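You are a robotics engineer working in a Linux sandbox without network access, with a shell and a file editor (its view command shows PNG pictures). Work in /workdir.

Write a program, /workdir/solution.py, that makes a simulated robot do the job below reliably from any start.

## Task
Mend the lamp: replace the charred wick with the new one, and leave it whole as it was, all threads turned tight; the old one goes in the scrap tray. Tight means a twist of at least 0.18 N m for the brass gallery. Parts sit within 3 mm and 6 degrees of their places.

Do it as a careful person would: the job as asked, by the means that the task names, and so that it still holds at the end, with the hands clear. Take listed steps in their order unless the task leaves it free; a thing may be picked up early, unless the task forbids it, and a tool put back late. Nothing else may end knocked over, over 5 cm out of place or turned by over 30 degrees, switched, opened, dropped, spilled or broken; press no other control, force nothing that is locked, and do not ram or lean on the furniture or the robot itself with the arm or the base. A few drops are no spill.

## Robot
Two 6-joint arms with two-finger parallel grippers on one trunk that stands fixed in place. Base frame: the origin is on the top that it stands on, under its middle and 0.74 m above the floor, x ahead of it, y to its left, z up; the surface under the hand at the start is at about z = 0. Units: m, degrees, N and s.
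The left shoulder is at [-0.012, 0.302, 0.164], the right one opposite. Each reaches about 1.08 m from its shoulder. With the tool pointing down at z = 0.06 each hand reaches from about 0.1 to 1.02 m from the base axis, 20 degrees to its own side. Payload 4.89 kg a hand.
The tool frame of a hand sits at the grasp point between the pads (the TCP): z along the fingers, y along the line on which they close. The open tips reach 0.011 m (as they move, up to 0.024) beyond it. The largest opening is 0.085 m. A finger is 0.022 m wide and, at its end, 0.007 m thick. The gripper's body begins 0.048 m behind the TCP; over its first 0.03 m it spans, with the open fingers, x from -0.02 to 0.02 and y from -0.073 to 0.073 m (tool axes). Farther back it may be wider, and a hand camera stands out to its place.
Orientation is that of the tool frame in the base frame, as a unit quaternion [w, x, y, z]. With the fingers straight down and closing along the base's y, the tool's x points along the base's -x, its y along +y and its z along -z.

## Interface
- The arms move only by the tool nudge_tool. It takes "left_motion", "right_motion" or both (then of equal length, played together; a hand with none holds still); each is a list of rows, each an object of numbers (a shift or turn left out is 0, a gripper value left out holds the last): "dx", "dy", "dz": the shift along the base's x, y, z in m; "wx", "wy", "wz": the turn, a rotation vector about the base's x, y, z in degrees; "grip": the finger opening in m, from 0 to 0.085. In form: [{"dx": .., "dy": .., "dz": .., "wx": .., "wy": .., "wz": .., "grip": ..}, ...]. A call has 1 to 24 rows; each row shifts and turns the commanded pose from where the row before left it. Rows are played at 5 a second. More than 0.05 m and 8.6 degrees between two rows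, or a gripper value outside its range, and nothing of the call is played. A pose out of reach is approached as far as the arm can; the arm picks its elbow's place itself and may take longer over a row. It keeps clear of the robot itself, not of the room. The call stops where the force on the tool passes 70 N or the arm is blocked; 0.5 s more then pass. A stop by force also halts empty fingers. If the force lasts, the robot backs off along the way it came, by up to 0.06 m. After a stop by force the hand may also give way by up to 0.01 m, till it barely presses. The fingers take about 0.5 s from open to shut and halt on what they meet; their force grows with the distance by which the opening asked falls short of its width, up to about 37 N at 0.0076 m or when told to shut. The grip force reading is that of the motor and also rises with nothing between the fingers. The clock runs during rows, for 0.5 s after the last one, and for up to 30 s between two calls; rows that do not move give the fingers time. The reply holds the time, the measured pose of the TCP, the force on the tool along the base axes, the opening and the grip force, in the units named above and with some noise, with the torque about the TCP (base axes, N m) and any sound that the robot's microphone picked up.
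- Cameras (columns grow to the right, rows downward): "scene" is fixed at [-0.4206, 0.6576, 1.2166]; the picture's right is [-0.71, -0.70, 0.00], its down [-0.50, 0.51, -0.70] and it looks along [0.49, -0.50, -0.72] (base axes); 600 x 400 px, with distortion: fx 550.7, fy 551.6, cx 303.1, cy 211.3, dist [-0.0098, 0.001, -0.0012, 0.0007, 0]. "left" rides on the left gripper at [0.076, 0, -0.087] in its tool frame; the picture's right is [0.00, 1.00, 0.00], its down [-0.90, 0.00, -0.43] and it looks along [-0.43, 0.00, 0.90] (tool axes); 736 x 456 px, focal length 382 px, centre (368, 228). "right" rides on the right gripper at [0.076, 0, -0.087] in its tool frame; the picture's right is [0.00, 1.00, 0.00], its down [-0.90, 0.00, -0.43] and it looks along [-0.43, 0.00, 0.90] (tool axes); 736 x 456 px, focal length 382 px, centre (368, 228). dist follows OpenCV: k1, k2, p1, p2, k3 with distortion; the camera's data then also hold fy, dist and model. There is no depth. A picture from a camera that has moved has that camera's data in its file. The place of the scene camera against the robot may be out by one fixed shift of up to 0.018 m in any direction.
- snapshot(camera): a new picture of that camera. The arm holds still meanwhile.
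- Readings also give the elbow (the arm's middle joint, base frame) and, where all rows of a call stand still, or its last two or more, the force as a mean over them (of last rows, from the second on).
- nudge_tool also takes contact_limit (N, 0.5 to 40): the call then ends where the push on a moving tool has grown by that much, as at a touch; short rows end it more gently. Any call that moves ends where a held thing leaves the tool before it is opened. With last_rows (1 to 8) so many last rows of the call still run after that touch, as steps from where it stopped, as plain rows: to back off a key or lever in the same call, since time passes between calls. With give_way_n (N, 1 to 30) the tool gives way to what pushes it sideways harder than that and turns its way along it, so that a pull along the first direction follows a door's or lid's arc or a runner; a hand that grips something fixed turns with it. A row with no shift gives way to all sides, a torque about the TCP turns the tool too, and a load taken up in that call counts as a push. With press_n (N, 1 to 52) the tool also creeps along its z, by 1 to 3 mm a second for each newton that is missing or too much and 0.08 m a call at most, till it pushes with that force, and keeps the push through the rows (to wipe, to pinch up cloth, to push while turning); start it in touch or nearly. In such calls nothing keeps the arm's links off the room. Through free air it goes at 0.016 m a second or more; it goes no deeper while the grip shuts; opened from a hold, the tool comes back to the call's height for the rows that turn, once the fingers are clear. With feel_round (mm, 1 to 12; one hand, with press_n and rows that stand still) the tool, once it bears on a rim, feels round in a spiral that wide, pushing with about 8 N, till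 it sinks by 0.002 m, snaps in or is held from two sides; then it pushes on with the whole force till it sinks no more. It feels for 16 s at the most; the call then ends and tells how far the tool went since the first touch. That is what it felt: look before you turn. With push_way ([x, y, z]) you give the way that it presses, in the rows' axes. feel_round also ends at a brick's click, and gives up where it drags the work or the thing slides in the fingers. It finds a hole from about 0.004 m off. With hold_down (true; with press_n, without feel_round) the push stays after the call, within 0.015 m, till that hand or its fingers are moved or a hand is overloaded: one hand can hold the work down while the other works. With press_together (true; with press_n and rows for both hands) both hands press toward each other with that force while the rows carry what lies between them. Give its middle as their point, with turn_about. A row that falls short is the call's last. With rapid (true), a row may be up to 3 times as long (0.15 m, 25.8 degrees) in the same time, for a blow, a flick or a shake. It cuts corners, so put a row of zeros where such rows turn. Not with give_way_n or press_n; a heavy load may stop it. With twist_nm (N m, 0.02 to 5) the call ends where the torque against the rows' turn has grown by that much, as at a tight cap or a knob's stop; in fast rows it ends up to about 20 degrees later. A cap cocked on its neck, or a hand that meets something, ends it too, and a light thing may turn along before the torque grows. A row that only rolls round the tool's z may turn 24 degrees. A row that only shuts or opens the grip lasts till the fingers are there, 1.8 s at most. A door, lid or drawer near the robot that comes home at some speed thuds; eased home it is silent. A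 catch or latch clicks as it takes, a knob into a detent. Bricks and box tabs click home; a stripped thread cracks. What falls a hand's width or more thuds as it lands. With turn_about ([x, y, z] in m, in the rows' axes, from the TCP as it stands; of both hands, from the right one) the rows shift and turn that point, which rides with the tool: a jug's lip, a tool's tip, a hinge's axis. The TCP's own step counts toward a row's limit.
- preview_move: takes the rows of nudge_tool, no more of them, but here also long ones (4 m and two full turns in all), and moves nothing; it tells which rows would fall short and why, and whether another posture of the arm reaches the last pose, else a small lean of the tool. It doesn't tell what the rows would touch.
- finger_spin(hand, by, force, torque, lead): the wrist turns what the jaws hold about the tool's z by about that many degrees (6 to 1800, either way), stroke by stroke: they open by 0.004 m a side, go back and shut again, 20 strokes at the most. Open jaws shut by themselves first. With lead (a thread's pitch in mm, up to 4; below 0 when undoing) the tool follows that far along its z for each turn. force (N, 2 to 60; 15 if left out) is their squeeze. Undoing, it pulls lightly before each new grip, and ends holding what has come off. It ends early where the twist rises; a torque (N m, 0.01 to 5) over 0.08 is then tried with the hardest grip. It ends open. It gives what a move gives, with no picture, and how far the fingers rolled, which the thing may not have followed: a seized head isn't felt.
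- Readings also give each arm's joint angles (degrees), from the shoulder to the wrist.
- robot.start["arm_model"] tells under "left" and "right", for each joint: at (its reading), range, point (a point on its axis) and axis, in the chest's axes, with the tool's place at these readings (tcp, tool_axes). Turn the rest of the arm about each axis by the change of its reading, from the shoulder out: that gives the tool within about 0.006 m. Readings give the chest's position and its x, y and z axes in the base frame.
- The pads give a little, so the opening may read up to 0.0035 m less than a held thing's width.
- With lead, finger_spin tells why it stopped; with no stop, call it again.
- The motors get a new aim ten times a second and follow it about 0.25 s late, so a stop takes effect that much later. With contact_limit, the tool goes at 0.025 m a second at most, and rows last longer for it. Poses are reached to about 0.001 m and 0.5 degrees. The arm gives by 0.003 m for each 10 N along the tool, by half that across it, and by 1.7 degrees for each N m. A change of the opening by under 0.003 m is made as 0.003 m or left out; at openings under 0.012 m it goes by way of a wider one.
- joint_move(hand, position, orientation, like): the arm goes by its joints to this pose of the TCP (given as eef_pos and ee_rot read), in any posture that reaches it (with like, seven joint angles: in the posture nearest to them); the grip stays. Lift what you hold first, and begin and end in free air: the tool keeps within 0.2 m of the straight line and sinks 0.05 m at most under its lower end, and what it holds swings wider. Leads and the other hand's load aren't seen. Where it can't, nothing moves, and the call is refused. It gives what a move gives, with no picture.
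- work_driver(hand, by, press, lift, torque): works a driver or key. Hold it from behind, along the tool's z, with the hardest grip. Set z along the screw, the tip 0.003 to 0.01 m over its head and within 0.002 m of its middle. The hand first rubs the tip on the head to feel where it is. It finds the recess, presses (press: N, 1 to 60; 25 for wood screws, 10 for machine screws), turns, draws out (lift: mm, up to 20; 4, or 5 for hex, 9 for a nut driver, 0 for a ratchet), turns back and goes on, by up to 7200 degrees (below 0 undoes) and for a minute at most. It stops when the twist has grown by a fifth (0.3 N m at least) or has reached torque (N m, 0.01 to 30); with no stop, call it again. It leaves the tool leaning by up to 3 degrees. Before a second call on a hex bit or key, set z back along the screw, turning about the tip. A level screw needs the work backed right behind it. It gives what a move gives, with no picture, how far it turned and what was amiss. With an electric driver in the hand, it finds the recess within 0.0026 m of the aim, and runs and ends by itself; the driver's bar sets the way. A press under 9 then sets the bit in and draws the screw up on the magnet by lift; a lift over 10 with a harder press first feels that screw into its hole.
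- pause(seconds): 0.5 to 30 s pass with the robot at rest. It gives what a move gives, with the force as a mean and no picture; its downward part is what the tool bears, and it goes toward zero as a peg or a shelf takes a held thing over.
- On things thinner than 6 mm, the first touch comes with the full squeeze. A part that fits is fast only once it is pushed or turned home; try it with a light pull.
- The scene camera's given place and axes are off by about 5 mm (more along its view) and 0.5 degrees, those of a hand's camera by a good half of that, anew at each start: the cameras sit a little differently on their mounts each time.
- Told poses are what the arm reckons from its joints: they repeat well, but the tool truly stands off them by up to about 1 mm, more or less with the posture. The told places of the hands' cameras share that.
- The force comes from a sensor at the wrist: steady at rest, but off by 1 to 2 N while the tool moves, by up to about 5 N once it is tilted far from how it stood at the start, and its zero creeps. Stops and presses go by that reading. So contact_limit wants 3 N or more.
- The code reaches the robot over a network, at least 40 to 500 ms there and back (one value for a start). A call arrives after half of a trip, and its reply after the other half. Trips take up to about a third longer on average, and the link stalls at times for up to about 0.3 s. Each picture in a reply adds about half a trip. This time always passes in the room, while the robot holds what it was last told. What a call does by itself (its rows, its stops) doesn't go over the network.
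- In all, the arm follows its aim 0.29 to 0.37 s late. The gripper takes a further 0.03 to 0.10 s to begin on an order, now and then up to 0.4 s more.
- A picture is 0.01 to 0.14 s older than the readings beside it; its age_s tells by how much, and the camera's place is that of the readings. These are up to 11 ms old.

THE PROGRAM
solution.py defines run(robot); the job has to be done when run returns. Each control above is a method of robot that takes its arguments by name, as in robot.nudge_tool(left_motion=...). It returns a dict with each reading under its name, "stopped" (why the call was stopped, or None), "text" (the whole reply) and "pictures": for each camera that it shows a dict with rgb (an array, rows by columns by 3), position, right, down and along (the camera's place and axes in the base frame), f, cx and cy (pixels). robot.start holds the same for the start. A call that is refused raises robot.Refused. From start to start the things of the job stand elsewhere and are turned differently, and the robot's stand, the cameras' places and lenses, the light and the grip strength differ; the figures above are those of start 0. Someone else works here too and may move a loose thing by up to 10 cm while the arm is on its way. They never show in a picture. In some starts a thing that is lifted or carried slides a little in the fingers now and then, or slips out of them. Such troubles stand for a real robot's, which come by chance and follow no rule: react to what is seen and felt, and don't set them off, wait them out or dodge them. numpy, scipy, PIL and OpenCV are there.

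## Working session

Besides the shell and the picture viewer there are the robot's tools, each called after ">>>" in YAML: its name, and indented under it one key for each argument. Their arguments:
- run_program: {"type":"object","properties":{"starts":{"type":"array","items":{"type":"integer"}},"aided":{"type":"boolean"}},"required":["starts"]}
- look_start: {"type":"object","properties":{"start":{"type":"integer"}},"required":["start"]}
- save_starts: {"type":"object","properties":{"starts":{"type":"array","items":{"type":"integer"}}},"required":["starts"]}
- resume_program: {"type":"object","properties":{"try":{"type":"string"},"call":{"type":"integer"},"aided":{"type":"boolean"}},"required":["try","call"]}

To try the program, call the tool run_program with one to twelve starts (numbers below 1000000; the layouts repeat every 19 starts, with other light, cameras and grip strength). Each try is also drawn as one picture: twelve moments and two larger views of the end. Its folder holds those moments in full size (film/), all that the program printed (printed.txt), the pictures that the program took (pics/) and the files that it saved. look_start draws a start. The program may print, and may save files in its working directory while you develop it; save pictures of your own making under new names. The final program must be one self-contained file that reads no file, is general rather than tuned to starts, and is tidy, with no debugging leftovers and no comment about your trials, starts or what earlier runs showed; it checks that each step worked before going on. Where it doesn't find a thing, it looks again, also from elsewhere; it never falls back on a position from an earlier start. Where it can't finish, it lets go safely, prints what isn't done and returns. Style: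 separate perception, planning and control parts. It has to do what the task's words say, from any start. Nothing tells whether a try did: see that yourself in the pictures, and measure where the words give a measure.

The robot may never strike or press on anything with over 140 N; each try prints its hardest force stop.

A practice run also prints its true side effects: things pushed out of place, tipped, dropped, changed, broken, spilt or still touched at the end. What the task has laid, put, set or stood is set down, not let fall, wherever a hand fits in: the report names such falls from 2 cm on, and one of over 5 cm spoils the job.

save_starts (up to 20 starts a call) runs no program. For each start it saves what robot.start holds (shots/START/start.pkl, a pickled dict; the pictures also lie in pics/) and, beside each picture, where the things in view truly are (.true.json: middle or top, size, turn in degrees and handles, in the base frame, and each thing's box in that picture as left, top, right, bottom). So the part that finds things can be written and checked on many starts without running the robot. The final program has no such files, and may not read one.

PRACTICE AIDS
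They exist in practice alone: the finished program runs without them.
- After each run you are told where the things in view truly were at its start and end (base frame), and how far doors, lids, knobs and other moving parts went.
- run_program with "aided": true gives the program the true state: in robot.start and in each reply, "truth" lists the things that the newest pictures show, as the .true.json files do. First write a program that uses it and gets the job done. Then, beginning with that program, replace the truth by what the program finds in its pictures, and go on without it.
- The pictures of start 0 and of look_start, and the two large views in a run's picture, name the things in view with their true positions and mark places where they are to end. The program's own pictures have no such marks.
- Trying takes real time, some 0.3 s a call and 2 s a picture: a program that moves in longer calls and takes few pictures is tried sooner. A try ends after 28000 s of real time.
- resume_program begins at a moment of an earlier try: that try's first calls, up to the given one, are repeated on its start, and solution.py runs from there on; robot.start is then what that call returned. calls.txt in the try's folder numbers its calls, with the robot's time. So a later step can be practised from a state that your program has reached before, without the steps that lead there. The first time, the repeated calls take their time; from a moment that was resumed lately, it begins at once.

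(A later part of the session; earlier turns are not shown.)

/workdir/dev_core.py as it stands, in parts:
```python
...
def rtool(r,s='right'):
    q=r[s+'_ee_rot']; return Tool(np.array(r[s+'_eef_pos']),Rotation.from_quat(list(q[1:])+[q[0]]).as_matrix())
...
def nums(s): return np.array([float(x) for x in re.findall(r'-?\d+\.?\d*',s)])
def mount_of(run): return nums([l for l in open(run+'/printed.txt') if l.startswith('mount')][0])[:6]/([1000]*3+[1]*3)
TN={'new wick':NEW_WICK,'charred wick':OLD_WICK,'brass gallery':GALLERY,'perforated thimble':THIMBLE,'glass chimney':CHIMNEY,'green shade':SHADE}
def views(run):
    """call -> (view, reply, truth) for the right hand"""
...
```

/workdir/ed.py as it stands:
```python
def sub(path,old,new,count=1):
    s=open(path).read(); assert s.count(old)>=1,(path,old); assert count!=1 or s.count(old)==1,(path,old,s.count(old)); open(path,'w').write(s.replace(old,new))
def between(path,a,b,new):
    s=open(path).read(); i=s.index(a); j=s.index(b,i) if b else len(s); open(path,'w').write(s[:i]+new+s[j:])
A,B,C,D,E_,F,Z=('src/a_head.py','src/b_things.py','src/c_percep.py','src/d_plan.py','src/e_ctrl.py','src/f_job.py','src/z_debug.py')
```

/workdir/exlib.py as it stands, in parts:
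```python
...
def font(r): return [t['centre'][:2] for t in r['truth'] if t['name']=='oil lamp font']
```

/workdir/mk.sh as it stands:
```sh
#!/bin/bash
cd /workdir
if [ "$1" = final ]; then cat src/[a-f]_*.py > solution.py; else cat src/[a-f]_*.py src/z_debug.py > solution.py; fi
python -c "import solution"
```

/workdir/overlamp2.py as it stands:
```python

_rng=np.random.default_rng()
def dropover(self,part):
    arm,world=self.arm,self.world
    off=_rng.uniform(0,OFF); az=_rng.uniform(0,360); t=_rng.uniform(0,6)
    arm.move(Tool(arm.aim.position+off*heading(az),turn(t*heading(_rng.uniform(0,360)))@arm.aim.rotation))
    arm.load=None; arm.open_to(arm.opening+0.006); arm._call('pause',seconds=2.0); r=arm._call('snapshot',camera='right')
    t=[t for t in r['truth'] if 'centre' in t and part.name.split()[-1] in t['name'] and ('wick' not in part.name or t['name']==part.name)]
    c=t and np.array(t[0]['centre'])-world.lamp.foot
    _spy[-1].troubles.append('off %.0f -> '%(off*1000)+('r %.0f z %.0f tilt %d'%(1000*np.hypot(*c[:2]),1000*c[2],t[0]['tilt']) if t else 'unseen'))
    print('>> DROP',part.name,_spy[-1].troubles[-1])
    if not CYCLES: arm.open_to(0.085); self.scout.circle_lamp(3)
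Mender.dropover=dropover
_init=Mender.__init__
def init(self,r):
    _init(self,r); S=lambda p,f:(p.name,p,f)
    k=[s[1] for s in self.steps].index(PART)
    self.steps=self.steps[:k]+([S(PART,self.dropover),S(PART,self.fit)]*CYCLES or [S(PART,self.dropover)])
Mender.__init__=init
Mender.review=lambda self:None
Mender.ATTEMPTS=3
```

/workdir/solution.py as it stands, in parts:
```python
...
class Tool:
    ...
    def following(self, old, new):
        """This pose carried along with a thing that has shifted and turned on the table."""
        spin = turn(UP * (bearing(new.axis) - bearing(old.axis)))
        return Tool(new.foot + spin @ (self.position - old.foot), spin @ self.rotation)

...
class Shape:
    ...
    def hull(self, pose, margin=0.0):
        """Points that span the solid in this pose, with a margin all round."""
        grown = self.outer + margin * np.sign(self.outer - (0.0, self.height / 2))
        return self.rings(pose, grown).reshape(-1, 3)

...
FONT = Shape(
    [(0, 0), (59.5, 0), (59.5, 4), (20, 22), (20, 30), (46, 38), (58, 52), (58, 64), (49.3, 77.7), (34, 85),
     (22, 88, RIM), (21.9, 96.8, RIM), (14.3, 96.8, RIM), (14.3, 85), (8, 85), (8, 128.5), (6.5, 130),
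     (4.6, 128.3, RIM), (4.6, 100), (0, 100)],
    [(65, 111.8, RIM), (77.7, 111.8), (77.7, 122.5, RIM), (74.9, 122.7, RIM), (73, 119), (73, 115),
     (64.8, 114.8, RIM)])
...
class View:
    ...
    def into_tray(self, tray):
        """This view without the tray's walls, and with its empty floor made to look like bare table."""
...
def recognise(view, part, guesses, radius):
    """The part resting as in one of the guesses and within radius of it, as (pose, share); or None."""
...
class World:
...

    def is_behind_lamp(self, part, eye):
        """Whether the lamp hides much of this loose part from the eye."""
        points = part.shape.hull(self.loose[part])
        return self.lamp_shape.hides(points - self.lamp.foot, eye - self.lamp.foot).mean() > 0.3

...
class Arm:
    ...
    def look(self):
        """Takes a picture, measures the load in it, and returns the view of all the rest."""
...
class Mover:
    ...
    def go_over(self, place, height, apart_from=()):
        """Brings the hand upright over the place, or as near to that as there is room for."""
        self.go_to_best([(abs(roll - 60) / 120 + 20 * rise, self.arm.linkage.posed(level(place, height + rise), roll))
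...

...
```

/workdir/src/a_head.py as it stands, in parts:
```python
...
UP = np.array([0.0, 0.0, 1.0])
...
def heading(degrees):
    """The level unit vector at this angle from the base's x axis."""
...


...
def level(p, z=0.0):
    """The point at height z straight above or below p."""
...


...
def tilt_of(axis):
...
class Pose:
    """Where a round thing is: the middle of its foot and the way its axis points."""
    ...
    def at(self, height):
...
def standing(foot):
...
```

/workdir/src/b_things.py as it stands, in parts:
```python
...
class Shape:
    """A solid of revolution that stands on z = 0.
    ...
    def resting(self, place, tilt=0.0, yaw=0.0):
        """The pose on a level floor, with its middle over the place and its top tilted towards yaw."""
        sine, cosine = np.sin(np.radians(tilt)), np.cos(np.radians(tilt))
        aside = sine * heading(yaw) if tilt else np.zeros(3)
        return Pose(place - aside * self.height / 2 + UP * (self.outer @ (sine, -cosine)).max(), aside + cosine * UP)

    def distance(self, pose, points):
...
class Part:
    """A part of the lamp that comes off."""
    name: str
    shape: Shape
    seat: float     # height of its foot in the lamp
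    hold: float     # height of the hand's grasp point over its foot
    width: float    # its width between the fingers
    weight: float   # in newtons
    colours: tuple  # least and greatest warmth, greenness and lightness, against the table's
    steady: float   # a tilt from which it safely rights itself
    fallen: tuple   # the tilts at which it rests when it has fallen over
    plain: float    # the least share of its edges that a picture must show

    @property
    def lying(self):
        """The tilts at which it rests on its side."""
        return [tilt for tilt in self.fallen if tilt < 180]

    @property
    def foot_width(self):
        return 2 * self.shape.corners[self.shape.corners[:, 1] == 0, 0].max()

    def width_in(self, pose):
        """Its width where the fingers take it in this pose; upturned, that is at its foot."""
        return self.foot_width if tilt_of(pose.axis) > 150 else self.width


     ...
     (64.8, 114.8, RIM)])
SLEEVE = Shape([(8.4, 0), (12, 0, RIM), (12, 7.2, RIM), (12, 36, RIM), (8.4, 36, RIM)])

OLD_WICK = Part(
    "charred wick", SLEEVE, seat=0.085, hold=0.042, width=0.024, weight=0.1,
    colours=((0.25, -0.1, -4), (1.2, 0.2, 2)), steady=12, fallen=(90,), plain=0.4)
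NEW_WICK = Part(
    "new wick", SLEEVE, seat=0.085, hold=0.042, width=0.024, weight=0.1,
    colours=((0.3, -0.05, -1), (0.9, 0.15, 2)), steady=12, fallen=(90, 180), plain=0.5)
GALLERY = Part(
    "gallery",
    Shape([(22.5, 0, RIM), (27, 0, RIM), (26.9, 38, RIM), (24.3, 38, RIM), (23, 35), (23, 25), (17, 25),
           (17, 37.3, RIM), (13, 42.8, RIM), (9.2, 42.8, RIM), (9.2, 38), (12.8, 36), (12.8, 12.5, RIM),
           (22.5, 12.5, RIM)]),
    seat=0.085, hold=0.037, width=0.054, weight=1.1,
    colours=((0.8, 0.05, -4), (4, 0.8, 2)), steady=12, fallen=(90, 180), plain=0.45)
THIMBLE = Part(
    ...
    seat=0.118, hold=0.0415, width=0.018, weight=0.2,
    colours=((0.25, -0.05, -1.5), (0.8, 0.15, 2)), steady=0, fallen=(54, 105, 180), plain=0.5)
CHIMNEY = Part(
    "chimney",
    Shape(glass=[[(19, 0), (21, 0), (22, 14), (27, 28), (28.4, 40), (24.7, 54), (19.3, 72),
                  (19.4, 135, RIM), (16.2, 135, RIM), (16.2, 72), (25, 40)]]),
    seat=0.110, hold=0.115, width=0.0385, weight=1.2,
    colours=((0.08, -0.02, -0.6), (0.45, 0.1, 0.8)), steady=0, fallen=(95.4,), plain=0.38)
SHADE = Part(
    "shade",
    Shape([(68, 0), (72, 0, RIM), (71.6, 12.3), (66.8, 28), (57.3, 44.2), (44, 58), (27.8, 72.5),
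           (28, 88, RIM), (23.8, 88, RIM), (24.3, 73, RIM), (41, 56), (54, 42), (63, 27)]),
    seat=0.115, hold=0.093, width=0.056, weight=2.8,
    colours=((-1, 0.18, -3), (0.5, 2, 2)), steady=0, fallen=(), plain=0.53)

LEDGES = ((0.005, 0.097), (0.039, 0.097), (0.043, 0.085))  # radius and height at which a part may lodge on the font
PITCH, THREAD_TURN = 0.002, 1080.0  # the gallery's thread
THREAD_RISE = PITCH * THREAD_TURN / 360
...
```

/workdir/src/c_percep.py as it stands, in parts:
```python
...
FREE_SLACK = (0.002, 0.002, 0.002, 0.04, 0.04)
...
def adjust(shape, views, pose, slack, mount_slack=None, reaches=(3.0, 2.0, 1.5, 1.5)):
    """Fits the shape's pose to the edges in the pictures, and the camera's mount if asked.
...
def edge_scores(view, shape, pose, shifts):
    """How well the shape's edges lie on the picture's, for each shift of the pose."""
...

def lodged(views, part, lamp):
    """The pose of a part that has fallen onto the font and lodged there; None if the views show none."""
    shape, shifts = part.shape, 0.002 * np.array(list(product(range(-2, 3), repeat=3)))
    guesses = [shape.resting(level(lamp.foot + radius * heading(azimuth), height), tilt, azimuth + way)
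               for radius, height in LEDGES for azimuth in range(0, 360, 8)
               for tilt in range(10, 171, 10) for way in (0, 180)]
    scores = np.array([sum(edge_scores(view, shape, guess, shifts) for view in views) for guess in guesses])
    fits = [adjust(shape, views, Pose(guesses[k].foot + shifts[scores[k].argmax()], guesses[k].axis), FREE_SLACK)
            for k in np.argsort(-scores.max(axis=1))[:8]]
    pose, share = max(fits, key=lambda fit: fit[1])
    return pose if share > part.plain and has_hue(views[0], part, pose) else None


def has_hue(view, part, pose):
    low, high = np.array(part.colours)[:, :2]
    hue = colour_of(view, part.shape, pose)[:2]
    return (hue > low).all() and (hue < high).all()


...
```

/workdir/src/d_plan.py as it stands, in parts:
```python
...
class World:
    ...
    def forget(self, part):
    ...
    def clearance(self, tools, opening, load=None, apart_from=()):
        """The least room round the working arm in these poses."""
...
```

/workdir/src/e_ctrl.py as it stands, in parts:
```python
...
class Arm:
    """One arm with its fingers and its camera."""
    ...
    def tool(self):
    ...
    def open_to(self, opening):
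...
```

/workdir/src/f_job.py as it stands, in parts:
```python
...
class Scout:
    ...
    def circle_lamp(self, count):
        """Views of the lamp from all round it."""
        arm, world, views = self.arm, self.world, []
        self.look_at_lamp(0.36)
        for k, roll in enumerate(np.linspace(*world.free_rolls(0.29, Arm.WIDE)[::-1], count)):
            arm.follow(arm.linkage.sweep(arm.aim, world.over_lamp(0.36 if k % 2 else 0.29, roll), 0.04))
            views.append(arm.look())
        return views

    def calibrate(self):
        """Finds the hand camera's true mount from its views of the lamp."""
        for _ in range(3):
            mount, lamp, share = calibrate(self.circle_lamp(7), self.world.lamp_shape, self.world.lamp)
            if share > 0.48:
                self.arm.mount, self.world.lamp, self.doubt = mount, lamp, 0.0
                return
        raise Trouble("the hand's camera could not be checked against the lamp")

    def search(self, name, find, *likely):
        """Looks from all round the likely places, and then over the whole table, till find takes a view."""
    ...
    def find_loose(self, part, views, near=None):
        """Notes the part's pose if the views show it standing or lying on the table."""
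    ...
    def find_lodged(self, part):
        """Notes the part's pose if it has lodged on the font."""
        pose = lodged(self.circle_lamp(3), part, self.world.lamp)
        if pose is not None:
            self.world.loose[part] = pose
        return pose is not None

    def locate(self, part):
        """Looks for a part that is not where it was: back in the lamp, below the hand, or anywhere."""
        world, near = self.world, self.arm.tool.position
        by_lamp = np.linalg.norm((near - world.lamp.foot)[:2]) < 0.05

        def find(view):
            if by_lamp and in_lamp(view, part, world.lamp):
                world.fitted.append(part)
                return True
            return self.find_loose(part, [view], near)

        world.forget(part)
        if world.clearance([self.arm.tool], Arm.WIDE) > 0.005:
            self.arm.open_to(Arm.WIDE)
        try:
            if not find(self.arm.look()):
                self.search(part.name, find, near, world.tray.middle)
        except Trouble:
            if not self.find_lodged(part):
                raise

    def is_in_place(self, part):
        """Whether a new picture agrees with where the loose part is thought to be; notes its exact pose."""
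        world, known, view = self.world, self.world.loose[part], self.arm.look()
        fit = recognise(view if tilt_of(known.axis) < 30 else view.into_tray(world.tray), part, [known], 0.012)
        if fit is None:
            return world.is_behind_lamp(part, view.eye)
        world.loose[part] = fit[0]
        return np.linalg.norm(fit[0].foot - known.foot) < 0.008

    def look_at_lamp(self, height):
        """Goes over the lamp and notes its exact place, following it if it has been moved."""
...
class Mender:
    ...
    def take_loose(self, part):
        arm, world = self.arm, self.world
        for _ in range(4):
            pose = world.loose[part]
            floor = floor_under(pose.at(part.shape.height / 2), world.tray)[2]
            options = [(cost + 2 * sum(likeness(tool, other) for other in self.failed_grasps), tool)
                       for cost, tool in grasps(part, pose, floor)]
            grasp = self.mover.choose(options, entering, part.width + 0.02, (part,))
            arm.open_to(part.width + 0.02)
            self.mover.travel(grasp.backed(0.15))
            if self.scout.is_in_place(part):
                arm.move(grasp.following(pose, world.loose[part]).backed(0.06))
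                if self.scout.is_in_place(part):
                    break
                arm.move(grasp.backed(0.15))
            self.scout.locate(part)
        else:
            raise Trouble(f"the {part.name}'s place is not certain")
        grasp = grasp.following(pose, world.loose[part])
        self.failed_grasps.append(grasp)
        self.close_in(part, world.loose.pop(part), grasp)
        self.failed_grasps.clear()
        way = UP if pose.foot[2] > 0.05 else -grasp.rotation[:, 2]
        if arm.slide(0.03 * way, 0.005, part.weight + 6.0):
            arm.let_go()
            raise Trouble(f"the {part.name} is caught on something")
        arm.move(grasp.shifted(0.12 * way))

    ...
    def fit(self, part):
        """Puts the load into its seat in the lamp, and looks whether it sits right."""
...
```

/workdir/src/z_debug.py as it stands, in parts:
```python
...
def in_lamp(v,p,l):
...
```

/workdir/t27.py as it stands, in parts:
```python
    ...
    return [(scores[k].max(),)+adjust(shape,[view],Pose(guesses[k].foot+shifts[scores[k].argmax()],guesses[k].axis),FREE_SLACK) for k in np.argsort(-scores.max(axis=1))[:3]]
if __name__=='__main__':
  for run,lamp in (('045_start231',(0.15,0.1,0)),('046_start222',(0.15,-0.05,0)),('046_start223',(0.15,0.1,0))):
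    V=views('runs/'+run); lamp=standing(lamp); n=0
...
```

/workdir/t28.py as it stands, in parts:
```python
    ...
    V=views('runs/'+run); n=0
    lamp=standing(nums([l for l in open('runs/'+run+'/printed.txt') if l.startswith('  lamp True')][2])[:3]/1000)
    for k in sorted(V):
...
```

```bash
cd /workdir && python - <<'EOF'
from ed import *
sub(B,'''    plain: float    # the least share of its edges that a picture must show
''','''    plain: float    # the least share of its edges that a picture must show
    perches: tuple  # how it may lodge on the lamp: its middle's radius, its lowest height, its tilt outwards
''')
sub(B,'''SLEEVE = Shape(''','''ON_FONT = tuple((radius, height, tilt) for radius, height in ((0.005, 0.097), (0.039, 0.097), (0.043, 0.085))
                for tilt in range(-170, 171, 10))
SLEEVE = Shape(''')
sub(B,'fallen=(90,), plain=0.4)','fallen=(90,), plain=0.4, perches=ON_FONT)')
sub(B,'fallen=(90, 180), plain=0.5)','fallen=(90, 180), plain=0.5, perches=ON_FONT)')
sub(B,'fallen=(90, 180), plain=0.45)','fallen=(90, 180), plain=0.45, perches=ON_FONT)')
sub(B,'fallen=(54, 105, 180), plain=0.5)','fallen=(54, 105, 180), plain=0.5, perches=ON_FONT)')
sub(B,'fallen=(95.4,), plain=0.38)','fallen=(95.4,), plain=0.38,\n    perches=tuple((0.001 * tilt, 0.11, tilt) for tilt in range(0, 25, 3)))')
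sub(B,'fallen=(), plain=0.53)','fallen=(), plain=0.53,\n    perches=tuple((0.0006 * tilt, 0.115 - 0.0007 * tilt, -tilt) for tilt in range(0, 22, 3)))')
between(B,'LEDGES = ','PITCH, THREAD_TURN','')
between(C,'def lodged(','def has_hue','''def lodged(views, part, lamp):
    """The pose of a part that has fallen onto the lamp and lodged there; None if the views show none."""
    shape, shifts = part.shape, 0.002 * np.array(list(product(range(-2, 3), repeat=3)))
    guesses = [shape.resting(level(lamp.foot + radius * heading(azimuth), height), tilt, azimuth)
               for radius, height, tilt in part.perches for azimuth in range(0, 360, 8)]
    scores = np.array([sum(edge_scores(view, shape, guess, shifts) for view in views) for guess in guesses])
    fits = [adjust(shape, views, Pose(guesses[k].foot + shifts[scores[k].argmax()], guesses[k].axis), FREE_SLACK)
            for k in np.argsort(-scores.max(axis=1))[:8]]
    pose, share = max(fits, key=lambda fit: fit[1])
    return pose if share > part.plain and any(has_hue(view, part, pose) for view in views) else None


''')
sub(B,'''        return Pose(place - aside * self.height / 2 + UP * (self.outer @ (sine, -cosine)).max(), aside + cosine * UP)
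''','''        rise = (self.outer @ (abs(sine), -cosine)).max()
        return Pose(place - aside * self.height / 2 + rise * UP, aside + cosine * UP)
''')
sub(B,'aside = sine * heading(yaw) if tilt else np.zeros(3)','aside = sine * heading(yaw)')
EOF
cat > t29.py <<'EOF'
from dev_core import *
def lodged2(views, part, lamp):
    shape, shifts = part.shape, 0.002 * np.array(list(product(range(-2, 3), repeat=3)))
    guesses = [shape.resting(level(lamp.foot + radius * heading(azimuth), height), tilt, azimuth)
               for radius, height, tilt in part.perches for azimuth in range(0, 360, 8)]
    scores = np.array([sum(edge_scores(view, shape, guess, shifts) for view in views) for guess in guesses])
    fits = [adjust(shape, views, Pose(guesses[k].foot + shifts[scores[k].argmax()], guesses[k].axis), FREE_SLACK)
            for k in np.argsort(-scores.max(axis=1))[:8]]
    return sorted(fits,key=lambda f:-f[1])
def test(run,part,name,ks):
    V=views('runs/'+run); lamp=standing(nums([l for l in open('runs/'+run+'/printed.txt') if l.startswith('  lamp True')][2])[:3]/1000)
    ks=ks or sorted(V)[-3:]; vs=[V[k][0]() for k in ks]; S=V[ks[-1]][2].get(name); t=time.process_time()
    F=lodged2(vs,part,lamp)
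    print(run,part.name,ks,'t %.0f'%(time.process_time()-t),'true',S and (S['centre'],S['tilt']),' | '.join('q%.2f t%.1f d%.1f hue %s'%(q,tilt_of(p.axis),1000*np.linalg.norm(p.at(part.shape.height/2)-S['centre']) if S else -1,[int(has_hue(v,part,p)) for v in vs]) for p,q in F[:3]))
if __name__=='__main__':
    for s in (222,225,226,227): test('047_start%d'%s,CHIMNEY,'glass chimney',None)
    for s in (222,225,226): test('047_start%d'%s,SHADE,'green shade',None)
    test('045_start231',SHADE,'green shade',[47,60,65]); test('046_start222',SHADE,'green shade',[50,64,72]); test('046_start223',SHADE,'green shade',[50,59,68])
    for r in ('037_start210','037_start211','037_start215','037_start217'):
        V=views('runs/'+r); lamp=standing(nums([l for l in open('runs/'+r+'/printed.txt') if l.startswith('  lamp True')][2])[:3]/1000)
        ks=[k for k in sorted(V) if k>200 and np.linalg.norm((rtool(V[k][1]).position-lamp.foot)[:2])<0.01 and rtool(V[k][1]).position[2]>0.28][1:4]
        test(r,CHIMNEY,'glass chimney',ks); test(r,GALLERY,'brass gallery',ks)
EOF
python t29.py
```

```text
047_start222 chimney [80, 82, 84] t 5 true ([0.15, -0.049, 0.178], 0) q0.57 t0.3 d0.6 hue [1, 0, 1] | q0.57 t0.3 d0.6 hue [1, 0, 1] | q0.57 t0.3 d0.6 hue [1, 0, 1]
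047_start225 chimney [78, 80, 82] t 5 true ([0.144, 0.065, 0.181], 16) q0.62 t15.4 d0.6 hue [0, 1, 0] | q0.61 t15.6 d1.7 hue [0, 1, 0] | q0.60 t16.8 d1.0 hue [0, 1, 0]
047_start226 chimney [78, 80, 82] t 5 true ([0.151, 0.1, 0.178], 0) q0.55 t0.0 d0.5 hue [1, 0, 1] | q0.55 t0.0 d0.5 hue [1, 0, 1] | q0.55 t0.0 d0.5 hue [1, 0, 1]
047_start227 chimney [78, 80, 82] t 5 true ([0.15, 0.101, 0.178], 0) q0.56 t0.2 d0.5 hue [0, 1, 1] | q0.56 t0.2 d0.5 hue [0, 1, 1] | q0.56 t0.2 d0.5 hue [0, 1, 1]
047_start222 shade [80, 82, 84] t 6 true ([0.385, -0.48, 0.044], 0) q0.39 t3.1 d502.8 hue [0, 0, 0] | q0.39 t3.1 d502.6 hue [0, 0, 0] | q0.38 t3.3 d505.5 hue [0, 0, 0]
047_start225 shade [78, 80, 82] t 6 true ([0.43, -0.21, 0.044], 0) q0.43 t3.7 d399.2 hue [0, 0, 0] | q0.42 t6.0 d398.8 hue [0, 0, 0] | q0.41 t2.3 d399.9 hue [0, 0, 0]
047_start226 shade [78, 80, 82] t 6 true ([0.37, -0.015, 0.044], 0) q0.39 t3.1 d271.2 hue [0, 0, 0] | q0.38 t6.5 d272.7 hue [0, 0, 0] | q0.36 t3.4 d273.4 hue [0, 0, 0]
045_start231 shade [47, 60, 65] t 6 true ([0.155, 0.104, 0.164], 8) q0.77 t8.5 d0.8 hue [0, 1, 0] | q0.77 t8.5 d0.7 hue [0, 1, 0] | q0.72 t7.7 d1.9 hue [1, 1, 1]
046_start222 shade [50, 64, 72] t 6 true ([0.149, -0.059, 0.165], 13) q0.65 t13.0 d1.0 hue [1, 1, 1] | q0.65 t13.0 d1.0 hue [1, 1, 1] | q0.61 t13.6 d1.5 hue [1, 1, 1]
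046_start223 shade [50, 59, 68] t 6 true ([0.152, 0.11, 0.164], 11) q0.72 t10.8 d0.3 hue [1, 1, 1] | q0.72 t10.8 d0.3 hue [1, 0, 1] | q0.63 t10.0 d0.4 hue [1, 1, 1]
037_start210 chimney [242, 244, 246] t 6 true ([0.445, -0.045, 0.068], 0) q0.22 t12.1 d329.1 hue [0, 0, 0] | q0.21 t11.9 d310.2 hue [0, 0, 0] | q0.20 t8.7 d309.6 hue [0, 0, 0]
037_start210 gallery [242, 244, 246] t 43 true ([0.17, -0.032, 0.128], 21) q0.85 t20.7 d1.2 hue [1, 1, 1] | q0.84 t20.7 d1.4 hue [1, 1, 1] | q0.70 t26.5 d1.9 hue [1, 1, 1]
037_start211 chimney [242, 244, 246] t 5 true ([0.384, 0.075, 0.068], 0) q0.24 t14.7 d244.8 hue [0, 0, 0] | q0.23 t3.1 d256.3 hue [0, 0, 0] | q0.23 t12.0 d246.6 hue [0, 0, 0]
037_start211 gallery [242, 244, 246] t 43 true ([0.182, 0.071, 0.112], 89) q0.80 t89.5 d0.9 hue [1, 1, 1] | q0.45 t90.9 d5.9 hue [1, 1, 1] | q0.39 t110.8 d56.8 hue [0, 0, 0]
037_start215 chimney [236, 249, 258] t 7 true ([0.385, -0.239, 0.068], 0) q0.25 t8.7 d423.1 hue [1, 0, 1] | q0.25 t8.8 d424.2 hue [1, 0, 1] | q0.25 t6.0 d425.5 hue [1, 0, 1]
037_start215 gallery [236, 249, 258] t 53 true ([0.148, 0.097, 0.113], 0) q0.58 t0.3 d1.4 hue [1, 1, 1] | q0.58 t0.3 d1.4 hue [1, 1, 1] | q0.58 t0.3 d1.4 hue [1, 1, 1]
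037_start217 chimney [250, 252, 254] t 5 true ([0.206, -0.09, 0.068], 0) q0.23 t3.2 d227.0 hue [0, 0, 0] | q0.21 t14.8 d239.8 hue [0, 0, 0] | q0.21 t2.8 d226.9 hue [0, 0, 0]
037_start217 gallery [250, 252, 254] t 42 true ([0.124, 0.07, 0.127], 27) q0.82 t27.5 d0.9 hue [1, 1, 1] | q0.81 t25.5 d1.3 hue [1, 1, 1] | q0.80 t27.5 d1.1 hue [1, 1, 1]
```

```bash
cd /workdir && python - <<'EOF'
from ed import *
sub(F,'''        self.look_at_lamp(0.36)
        for k, roll''','''        self.mover.go_over(world.lamp.foot, 0.36, (FONT,))
        for k, roll''')
sub(F,'''        for _ in range(3):
            mount, lamp, share''','''        for _ in range(3):
            self.look_at_lamp(0.36)
            mount, lamp, share''')
sub(F,'"""Notes the part\'s pose if it has lodged on the font."""','"""Notes the part\'s pose if it has lodged on the lamp."""')
sub(F,'''        try:
            if not find(self.arm.look()):
                self.search(part.name, find, near, world.tray.middle)
        except Trouble:''','''        tall = part in (SHADE, CHIMNEY)  # askew on the lamp, such a part would be in the way of a search
        if find(self.arm.look()) or (tall and self.find_lodged(part)):
            return
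        try:
            self.search(part.name, find, near, world.tray.middle)
        except Trouble:''')
sub(F,'''        world, known, view = self.world, self.world.loose[part], self.arm.look()
        fit = recognise(view if tilt_of(known.axis) < 30 else view.into_tray(world.tray), part, [known], 0.012)
        if fit is None:
''','''        world, known = self.world, self.world.loose[part]
        if world.is_lodged(part):  # it has just been seen from all round
            return True
        view = self.arm.look()
        fit = recognise(view if tilt_of(known.axis) < 30 else view.into_tray(world.tray), part, [known], 0.012)
        if fit is None:
''')
sub(F,'''        grasp = grasp.following(pose, world.loose[part])
        self.failed_grasps.append(grasp)
''','''        grasp = grasp.following(pose, world.loose[part])
        way = UP if world.is_lodged(part) else -grasp.rotation[:, 2]
        self.failed_grasps.append(grasp)
''')
sub(F,'''        way = UP if pose.foot[2] > 0.05 else -grasp.rotation[:, 2]
''','')
sub(D,'''    def is_behind_lamp(''','''    def is_lodged(self, part):
        """Whether this loose part rests on the lamp rather than on the table."""
        return part.shape.hull(self.loose[part])[:, 2].min() > 0.05

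    def is_behind_lamp(''')
EOF
sed -n '/def locate/,/def look_at_lamp/p' src/f_job.py; ./mk.sh; echo 'PART,CYCLES,OFF=SHADE,2,0.02' >> solution.py; cat overlamp2.py >> solution.py
```

```text
    def locate(self, part):
        """Looks for a part that is not where it was: back in the lamp, below the hand, or anywhere."""
        world, near = self.world, self.arm.tool.position
        by_lamp = np.linalg.norm((near - world.lamp.foot)[:2]) < 0.05

        def find(view):
            if by_lamp and in_lamp(view, part, world.lamp):
                world.fitted.append(part)
                return True
            return self.find_loose(part, [view], near)

        world.forget(part)
        if world.clearance([self.arm.tool], Arm.WIDE) > 0.005:
            self.arm.open_to(Arm.WIDE)
        tall = part in (SHADE, CHIMNEY)  # askew on the lamp, such a part would be in the way of a search
        if find(self.arm.look()) or (tall and self.find_lodged(part)):
            return
        try:
            self.search(part.name, find, near, world.tray.middle)
        except Trouble:
            if not self.find_lodged(part):
                raise

    def is_in_place(self, part):
        """Whether a new picture agrees with where the loose part is thought to be; notes its exact pose."""
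        world, known = self.world, self.world.loose[part]
        if world.is_lodged(part):  # it has just been seen from all round
            return True
        view = self.arm.look()
        fit = recognise(view if tilt_of(known.axis) < 30 else view.into_tray(world.tray), part, [known], 0.012)
        if fit is None:
            return world.is_behind_lamp(part, view.eye)
        world.loose[part] = fit[0]
        return np.linalg.norm(fit[0].foot - known.foot) < 0.008

    def look_at_lamp(self, height):
```

>>> run_program:
  starts: [222,223,224,228]
  aided: true

```text
start 222: the program ran to its end; ended at 672 s after 281 calls; force stops 0; side effects: none; picture: runs/048_start222/film.png
truly, at the start (base frame, m): new wick middle [0.277, 0.13, 0.018], turned 179.0 degrees; perforated thimble middle [0.15, -0.05, 0.133], turned -90.0 degrees; glass chimney middle [0.15, -0.05, 0.178], turned -90.0 degrees; green shade middle [0.15, -0.05, 0.159], turned -90.0 degrees; brass gallery middle [0.15, -0.05, 0.107], turned -90.0 degrees; scrap tray top [0.301, -0.237, 0.004], turned -78.0 degrees; leaflet middle [0.435, 0.148, 0.133], turned -93.0 degrees; scrap tray middle [0.301, -0.237, 0.013], turned -78.0 degrees
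truly, at the end (base frame, m): new wick middle [0.277, 0.13, 0.018], turned 179.0 degrees; glass chimney middle [0.151, -0.05, 0.178], turned -93.0 degrees; green shade middle [0.156, -0.05, 0.164], turned -92.0 degrees; scrap tray top [0.301, -0.237, 0.004], turned -78.0 degrees; scrap tray middle [0.301, -0.237, 0.013], turned -78.0 degrees; oil lamp font middle [0.15, -0.05, 0.065], turned -89.0 degrees
                                                                                                                                                                                                                                                                                                                                                                                                                                                                                                                                                                                                                                                                                                                                                                                                                                                                                                                                                                                                                                                                                                                                                                                                                                                                                                                                                                                                                                                                                                                                                                                                                                                                                                                                                                                                                                                                                                                                                                                                                                                                  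                                                                                                                                                                                                                                                                                                     
EVENTS 1 TROUBLES ['off 5 -> r 6 z 164 tilt 9', "#111 the lamp's place is not certain", "#178 the lamp's place is not certain", "#275 the lamp's place is not certain", '#275 there were too many setbacks with the shade']

start 223: the program ran to its end; ended at 802 s after 448 calls; force stops 0; side effects: none; picture: runs/048_start223/film.png
truly, at the start (base frame, m): new wick middle [0.001, 0.195, 0.018], turned -7.0 degrees; glass chimney middle [0.15, 0.1, 0.178], turned -90.0 degrees; green shade middle [0.15, 0.1, 0.159], turned -90.0 degrees; scrap tray top [0.084, -0.196, 0.004], turned -121.0 degrees; leaflet middle [0.448, 0.265, 0.133], turned -104.0 degrees
truly, at the end (base frame, m): new wick middle [0.001, 0.195, 0.018], turned -7.0 degrees; glass chimney middle [0.15, 0.1, 0.178], turned -90.0 degrees; green shade middle [0.15, 0.097, 0.216], turned -90.0 degrees; brass gallery middle [0.15, 0.1, 0.107], turned -90.0 degrees; scrap tray top [0.084, -0.196, 0.004], turned -121.0 degrees
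                                                                                                                                                                                                                                                                                                                                                                                                                                                                                                                                                                                                                                                                                                                                                                                                                                                                                                                                                                                                                                                                                                                                                                                                                                                                                                                                                                                                                                                                                                                                                                                                                                                                                                                                                                                                                                                                                                                                                                                                                                                                                                                                                                                                                                                                                                          
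EVENTS 1 TROUBLES ['off 17 -> r 3 z 216 tilt 27', '#168 the hand cannot get there', '#168 the shade is not to be found', '#299 the shade is not to be found', '#393 the hand cannot get there', '#434 the shade is not to be found', '#443 there were too many setbacks with the shade']

start 224: the program ran to its end; ended at 277 s after 145 calls; force stops 0; side effects: none; picture: runs/048_start224/film.png
truly, at the start (base frame, m): new wick middle [0.171, 0.179, 0.018], turned -125.0 degrees; glass chimney middle [0.15, 0.05, 0.178], turned -90.0 degrees; green shade middle [0.15, 0.05, 0.159], turned -90.0 degrees; brass gallery middle [0.15, 0.05, 0.107], turned -90.0 degrees; scrap tray top [0.148, -0.177, 0.004], turned -95.0 degrees; leaflet middle [0.482, 0.333, 0.133], turned -89.0 degrees
truly, at the end (base frame, m): new wick middle [0.171, 0.179, 0.018], turned -125.0 degrees; glass chimney middle [0.15, 0.049, 0.178], turned -89.0 degrees; green shade middle [0.15, 0.05, 0.159], turned -122.0 degrees; brass gallery middle [0.15, 0.05, 0.107], turned -90.0 degrees; scrap tray top [0.148, -0.177, 0.004], turned -95.0 degrees
                                                                                                                                                                                                                                                                                                                                                                                                                                                                                                                                                                                                                                                                                                                                                                                                                                                                                                                                                                                                                                                                                                                                                                                                                                                                  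                                                                                                                                                                                                                                                                                                                                                                                                                                                                                                                                                                                                                                                                                                                                                                                                                                                                                                                                                                                                                                                                                                                                                                                                                                                  
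EVENTS 4 TROUBLES ['off 4 -> r 11 z 165 tilt 12', 'off 2 -> r 2 z 159 tilt 0']

start 228: the program ran to its end; ended at 310 s after 167 calls; force stops 0; side effects: none; picture: runs/048_start228/film.png
truly, at the start (base frame, m): new wick middle [0.015, 0.099, 0.018], turned -57.0 degrees; glass chimney middle [0.15, -0.05, 0.178], turned -90.0 degrees; green shade middle [0.15, -0.05, 0.159], turned -90.0 degrees
truly, at the end (base frame, m): new wick middle [0.015, 0.099, 0.018], turned -57.0 degrees; glass chimney middle [0.151, -0.05, 0.178], turned -96.0 degrees; green shade middle [0.15, -0.049, 0.159], turned 159.0 degrees; scrap tray top [0.273, -0.262, 0.004], turned -114.0 degrees; scrap tray middle [0.273, -0.262, 0.013], turned -114.0 degrees; oil lamp font middle [0.15, -0.05, 0.065], turned -90.0 degrees
                                                                                                                                                                                                                                                                                                                                                                                                                                                                                                                                                                                                                                                                                                                                                                                                                                                                                                                                                                                                                                                                                                                                                                                                                                                                                                                                                                                                                                                                                                                                                                                                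                                                                                                                                                                                                                                                                                                                                                                                                                                                                                                                                                                                                                                                                                                                                                                                                                                                                      
EVENTS 4 TROUBLES ['off 12 -> r 10 z 165 tilt 13', '#103 the shade slipped out of the fingers', 'off 6 -> r 3 z 164 tilt 5']
```

```bash
cd /workdir && python - <<'EOF'
from ed import *
between(F,'    def locate(self, part):','    def is_in_place','''    def locate(self, part):
        """Looks for a part that is not where it was: back in the lamp, below the hand, or anywhere."""
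        world, near = self.world, self.arm.tool.position
        tall = part in (SHADE, CHIMNEY)  # on the lamp, such a part may stand askew and be in the way of a search
        over_seat = not tall and np.linalg.norm((near - world.lamp.foot)[:2]) < 0.05

        def find(view):
            if over_seat and in_lamp(view, part, world.lamp):
                world.fitted.append(part)
                return True
            return self.find_loose(part, [view], near)

        world.forget(part)
        if world.clearance([self.arm.tool], Arm.WIDE) > 0.005:
            self.arm.open_to(Arm.WIDE)
        if find(self.arm.look()) or (tall and self.find_lodged(part)):
            return
        try:
            self.search(part.name, find, near, world.tray.middle)
        except Trouble:
            if not self.find_lodged(part):
                raise

''')
sub(B,''',
    perches=tuple((0.001 * tilt, 0.11, tilt) for tilt in range(0, 25, 3)))''',', perches=IN_GALLERY)')
sub(B,''',
    perches=tuple((0.0006 * tilt, 0.115 - 0.0007 * tilt, -tilt) for tilt in range(0, 22, 3)))''',', perches=ON_RING + ON_CHIMNEY)')
between(B,'ON_FONT = ','SLEEVE = Shape(','')
sub(B,'''OLD_WICK = Part(''','''ON_FONT = tuple((radius, height, tilt) for radius, height in ((0.005, 0.097), (0.039, 0.097), (0.043, 0.085))
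                for tilt in range(-170, 171, 10))
IN_GALLERY = tuple((0.001 * tilt, 0.11, tilt) for tilt in range(0, 25, 3))
ON_RING = tuple((0.0006 * tilt, 0.115 - 0.0007 * tilt, -tilt) for tilt in range(0, 22, 3))
ON_CHIMNEY = tuple((0.003, 0.172 - 0.001 * abs(tilt), tilt) for tilt in range(-42, 43, 6))

OLD_WICK = Part(''')
EOF
cat > t30.py <<'EOF'
from t29 import *
V=views('runs/048_start223'); lamp=standing((0.15,0.1,0))
ks=[k for k in sorted(V) if k>45 and np.linalg.norm((rtool(V[k][1]).position-lamp.foot)[:2])<0.01][:4]; print(ks,[rtool(V[k][1]).position[2] for k in ks])
test('048_start223',SHADE,'green shade',ks[1:4])
cv2.imwrite('viz/a.png',np.hstack([V[k][0]().rgb[:,150:600,::-1] for k in ks[1:4]]))
EOF
python t30.py; awk '/>> DROP/,0' runs/048_start223/printed.txt | grep -v 'preview every' | cut -c1-200 | head -24
```

```text
[60, 62, 64, 174] [np.float64(0.2899), np.float64(0.3602), np.float64(0.2897), np.float64(0.2898)]
048_start223 shade [62, 64, 174] t 16 true ([0.15, 0.097, 0.216], 27) q0.52 t24.1 d3.5 hue [1, 1, 1] | q0.51 t29.0 d1.7 hue [1, 1, 1] | q0.50 t29.6 d2.3 hue [1, 1, 1]
>> DROP shade off 17 -> r 3 z 216 tilt 27
>> take shade
>> locate shade
   #54 t=117 n=1 d=[0 0 0 0] 0.085-> [150.6  84.1 357.7] F [0.3, 0.2, -0.8] Tz 0.0 op 0.0851 0.1  
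  top shade None
  found shade False False
  chose [149.51 100.22 360.  ] roll 60 lean 0
   #58 t=120 n=2 d=[-1.2  16.4   2.    0.04] -> [149.5 100.4 359.7] F [0.0, -1.0, 0.1] Tz -0.01 op 0.0851 0.0  
   #59 t=124 n=13 d=[  0.    -0.1  -69.9   90.01] -> [149.9 100.6 289.9] F [-0.3, -0.7, 0.3] Tz 0.0 op 0.0851 0.1  
   #61 t=130 n=20 d=[  -0.1   -0.1   70.  -150. ] -> [149.6  99.9 360.2] F [-0.1, -0.8, -0.4] Tz 0.0 op 0.0851 0.0  
   #63 t=135 n=20 d=[   0.      0.1   -70.   -150.05] -> [149.6 100.3 289.7] F [-0.2, -0.3, 0.1] Tz 0.0 op 0.0851 0.0  
  lodged shade False False
>> search  find  
  chose [150.6  84.1 320. ] roll 115 lean 0
   #67 t=148 n=24 d=[  0.7  -10.4   30.   171.11] -> [150.   89.6 320. ] F [-0.2, -0.5, -0.4] Tz -0.01 op 0.0851 0.1  
   #68 t=152 n=15 d=[ 0.4  -5.7   0.   93.33] -> [150.3  84.1 319.9] F [-0.2, -0.1, -0.3] Tz 0.01 op 0.0851 0.0  
  top shade None
  found shade False False
  chose [150.6  84.1 320. ] roll -125 lean 0
   #72 t=160 n=24 d=[   0.      0.      0.   -170.32] -> [150.3  84.1 319.6] F [0.1, 0.0, 0.1] Tz 0.0 op 0.0851 0.1  
   #73 t=163 n=12 d=[  0.     0.     0.   -69.68] -> [150.3  84.  320.1] F [0.1, -0.6, 0.2] Tz -0.01 op 0.0851 0.2  
  top shade None
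  found shade False False
  chose [150.6  84.1 320. ] roll -5 lean 0
```

View /workdir/viz/a.png

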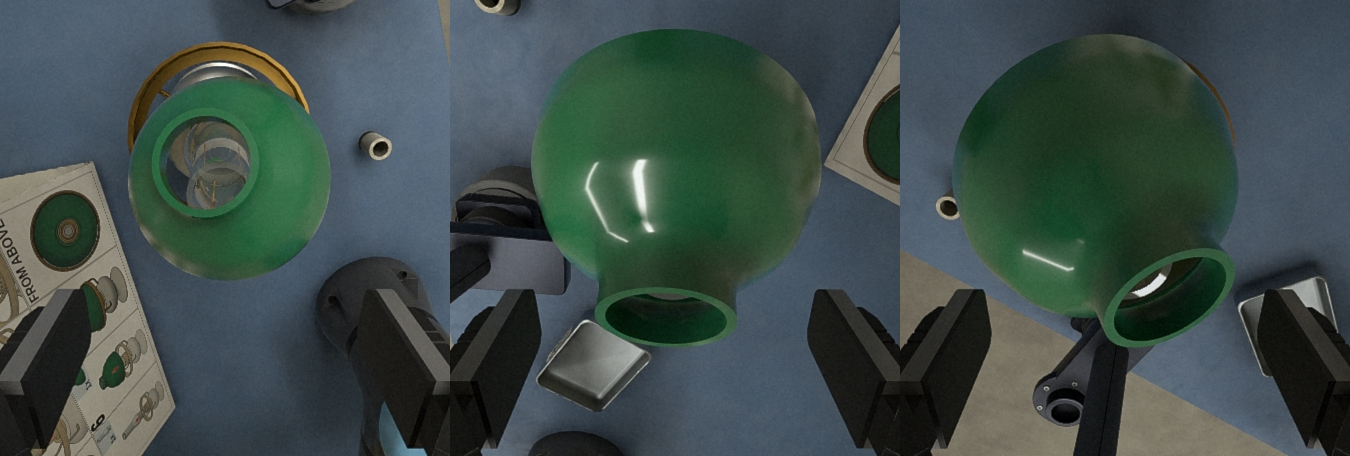

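```bash
cd /workdir; ls; wc -l src/*; cat mk.sh
```

```text
bias.py
dev_aim.py
dev_ba.py
dev_col.py
dev_core.py
dev_dims.py
dev_eval.py
dev_map.py
devlib.py
drop.py
e1.py
e2.py
ed.py
endstate.py
ex1.py
ex10.py
ex11.py
ex12.py
ex13.py
ex2.py
ex3.py
ex4.py
ex5.py
ex6.py
ex7.py
ex8.py
ex9.py
exlib.py
ins.py
ins2.py
mk.sh
overlamp.py
overlamp2.py
pics
res.py
runs
shapefit.py
shots
show.sh
solution.py
src
src_bak_019
src_bak_021
src_bak_024
src_bak_031
src_bak_033
src_bak_044
start0
t1.py
t10.py
t11.py
t12.py
t13.py
t14.py
t15.py
t16.py
t17.py
t18.py
t19.py
t2.py
t20.py
t21.py
t22.py
t23.py
t24.py
t25.py
t26.py
t27.py
t28.py
t29.py
t3.py
t30.py
t4.py
t5.py
t6.py
t7.py
t8.py
t9.py
th.py
topple.py
topple2.py
topple3.py
tw.py
viz
  120 src/a_head.py
  179 src/b_things.py
  403 src/c_percep.py
  372 src/d_plan.py
  201 src/e_ctrl.py
  510 src/f_job.py
   83 src/z_debug.py
 1868 total
#!/bin/bash
cd /workdir
if [ "$1" = final ]; then cat src/[a-f]_*.py > solution.py; else cat src/[a-f]_*.py src/z_debug.py > solution.py; fi
python -c "import solution"
```

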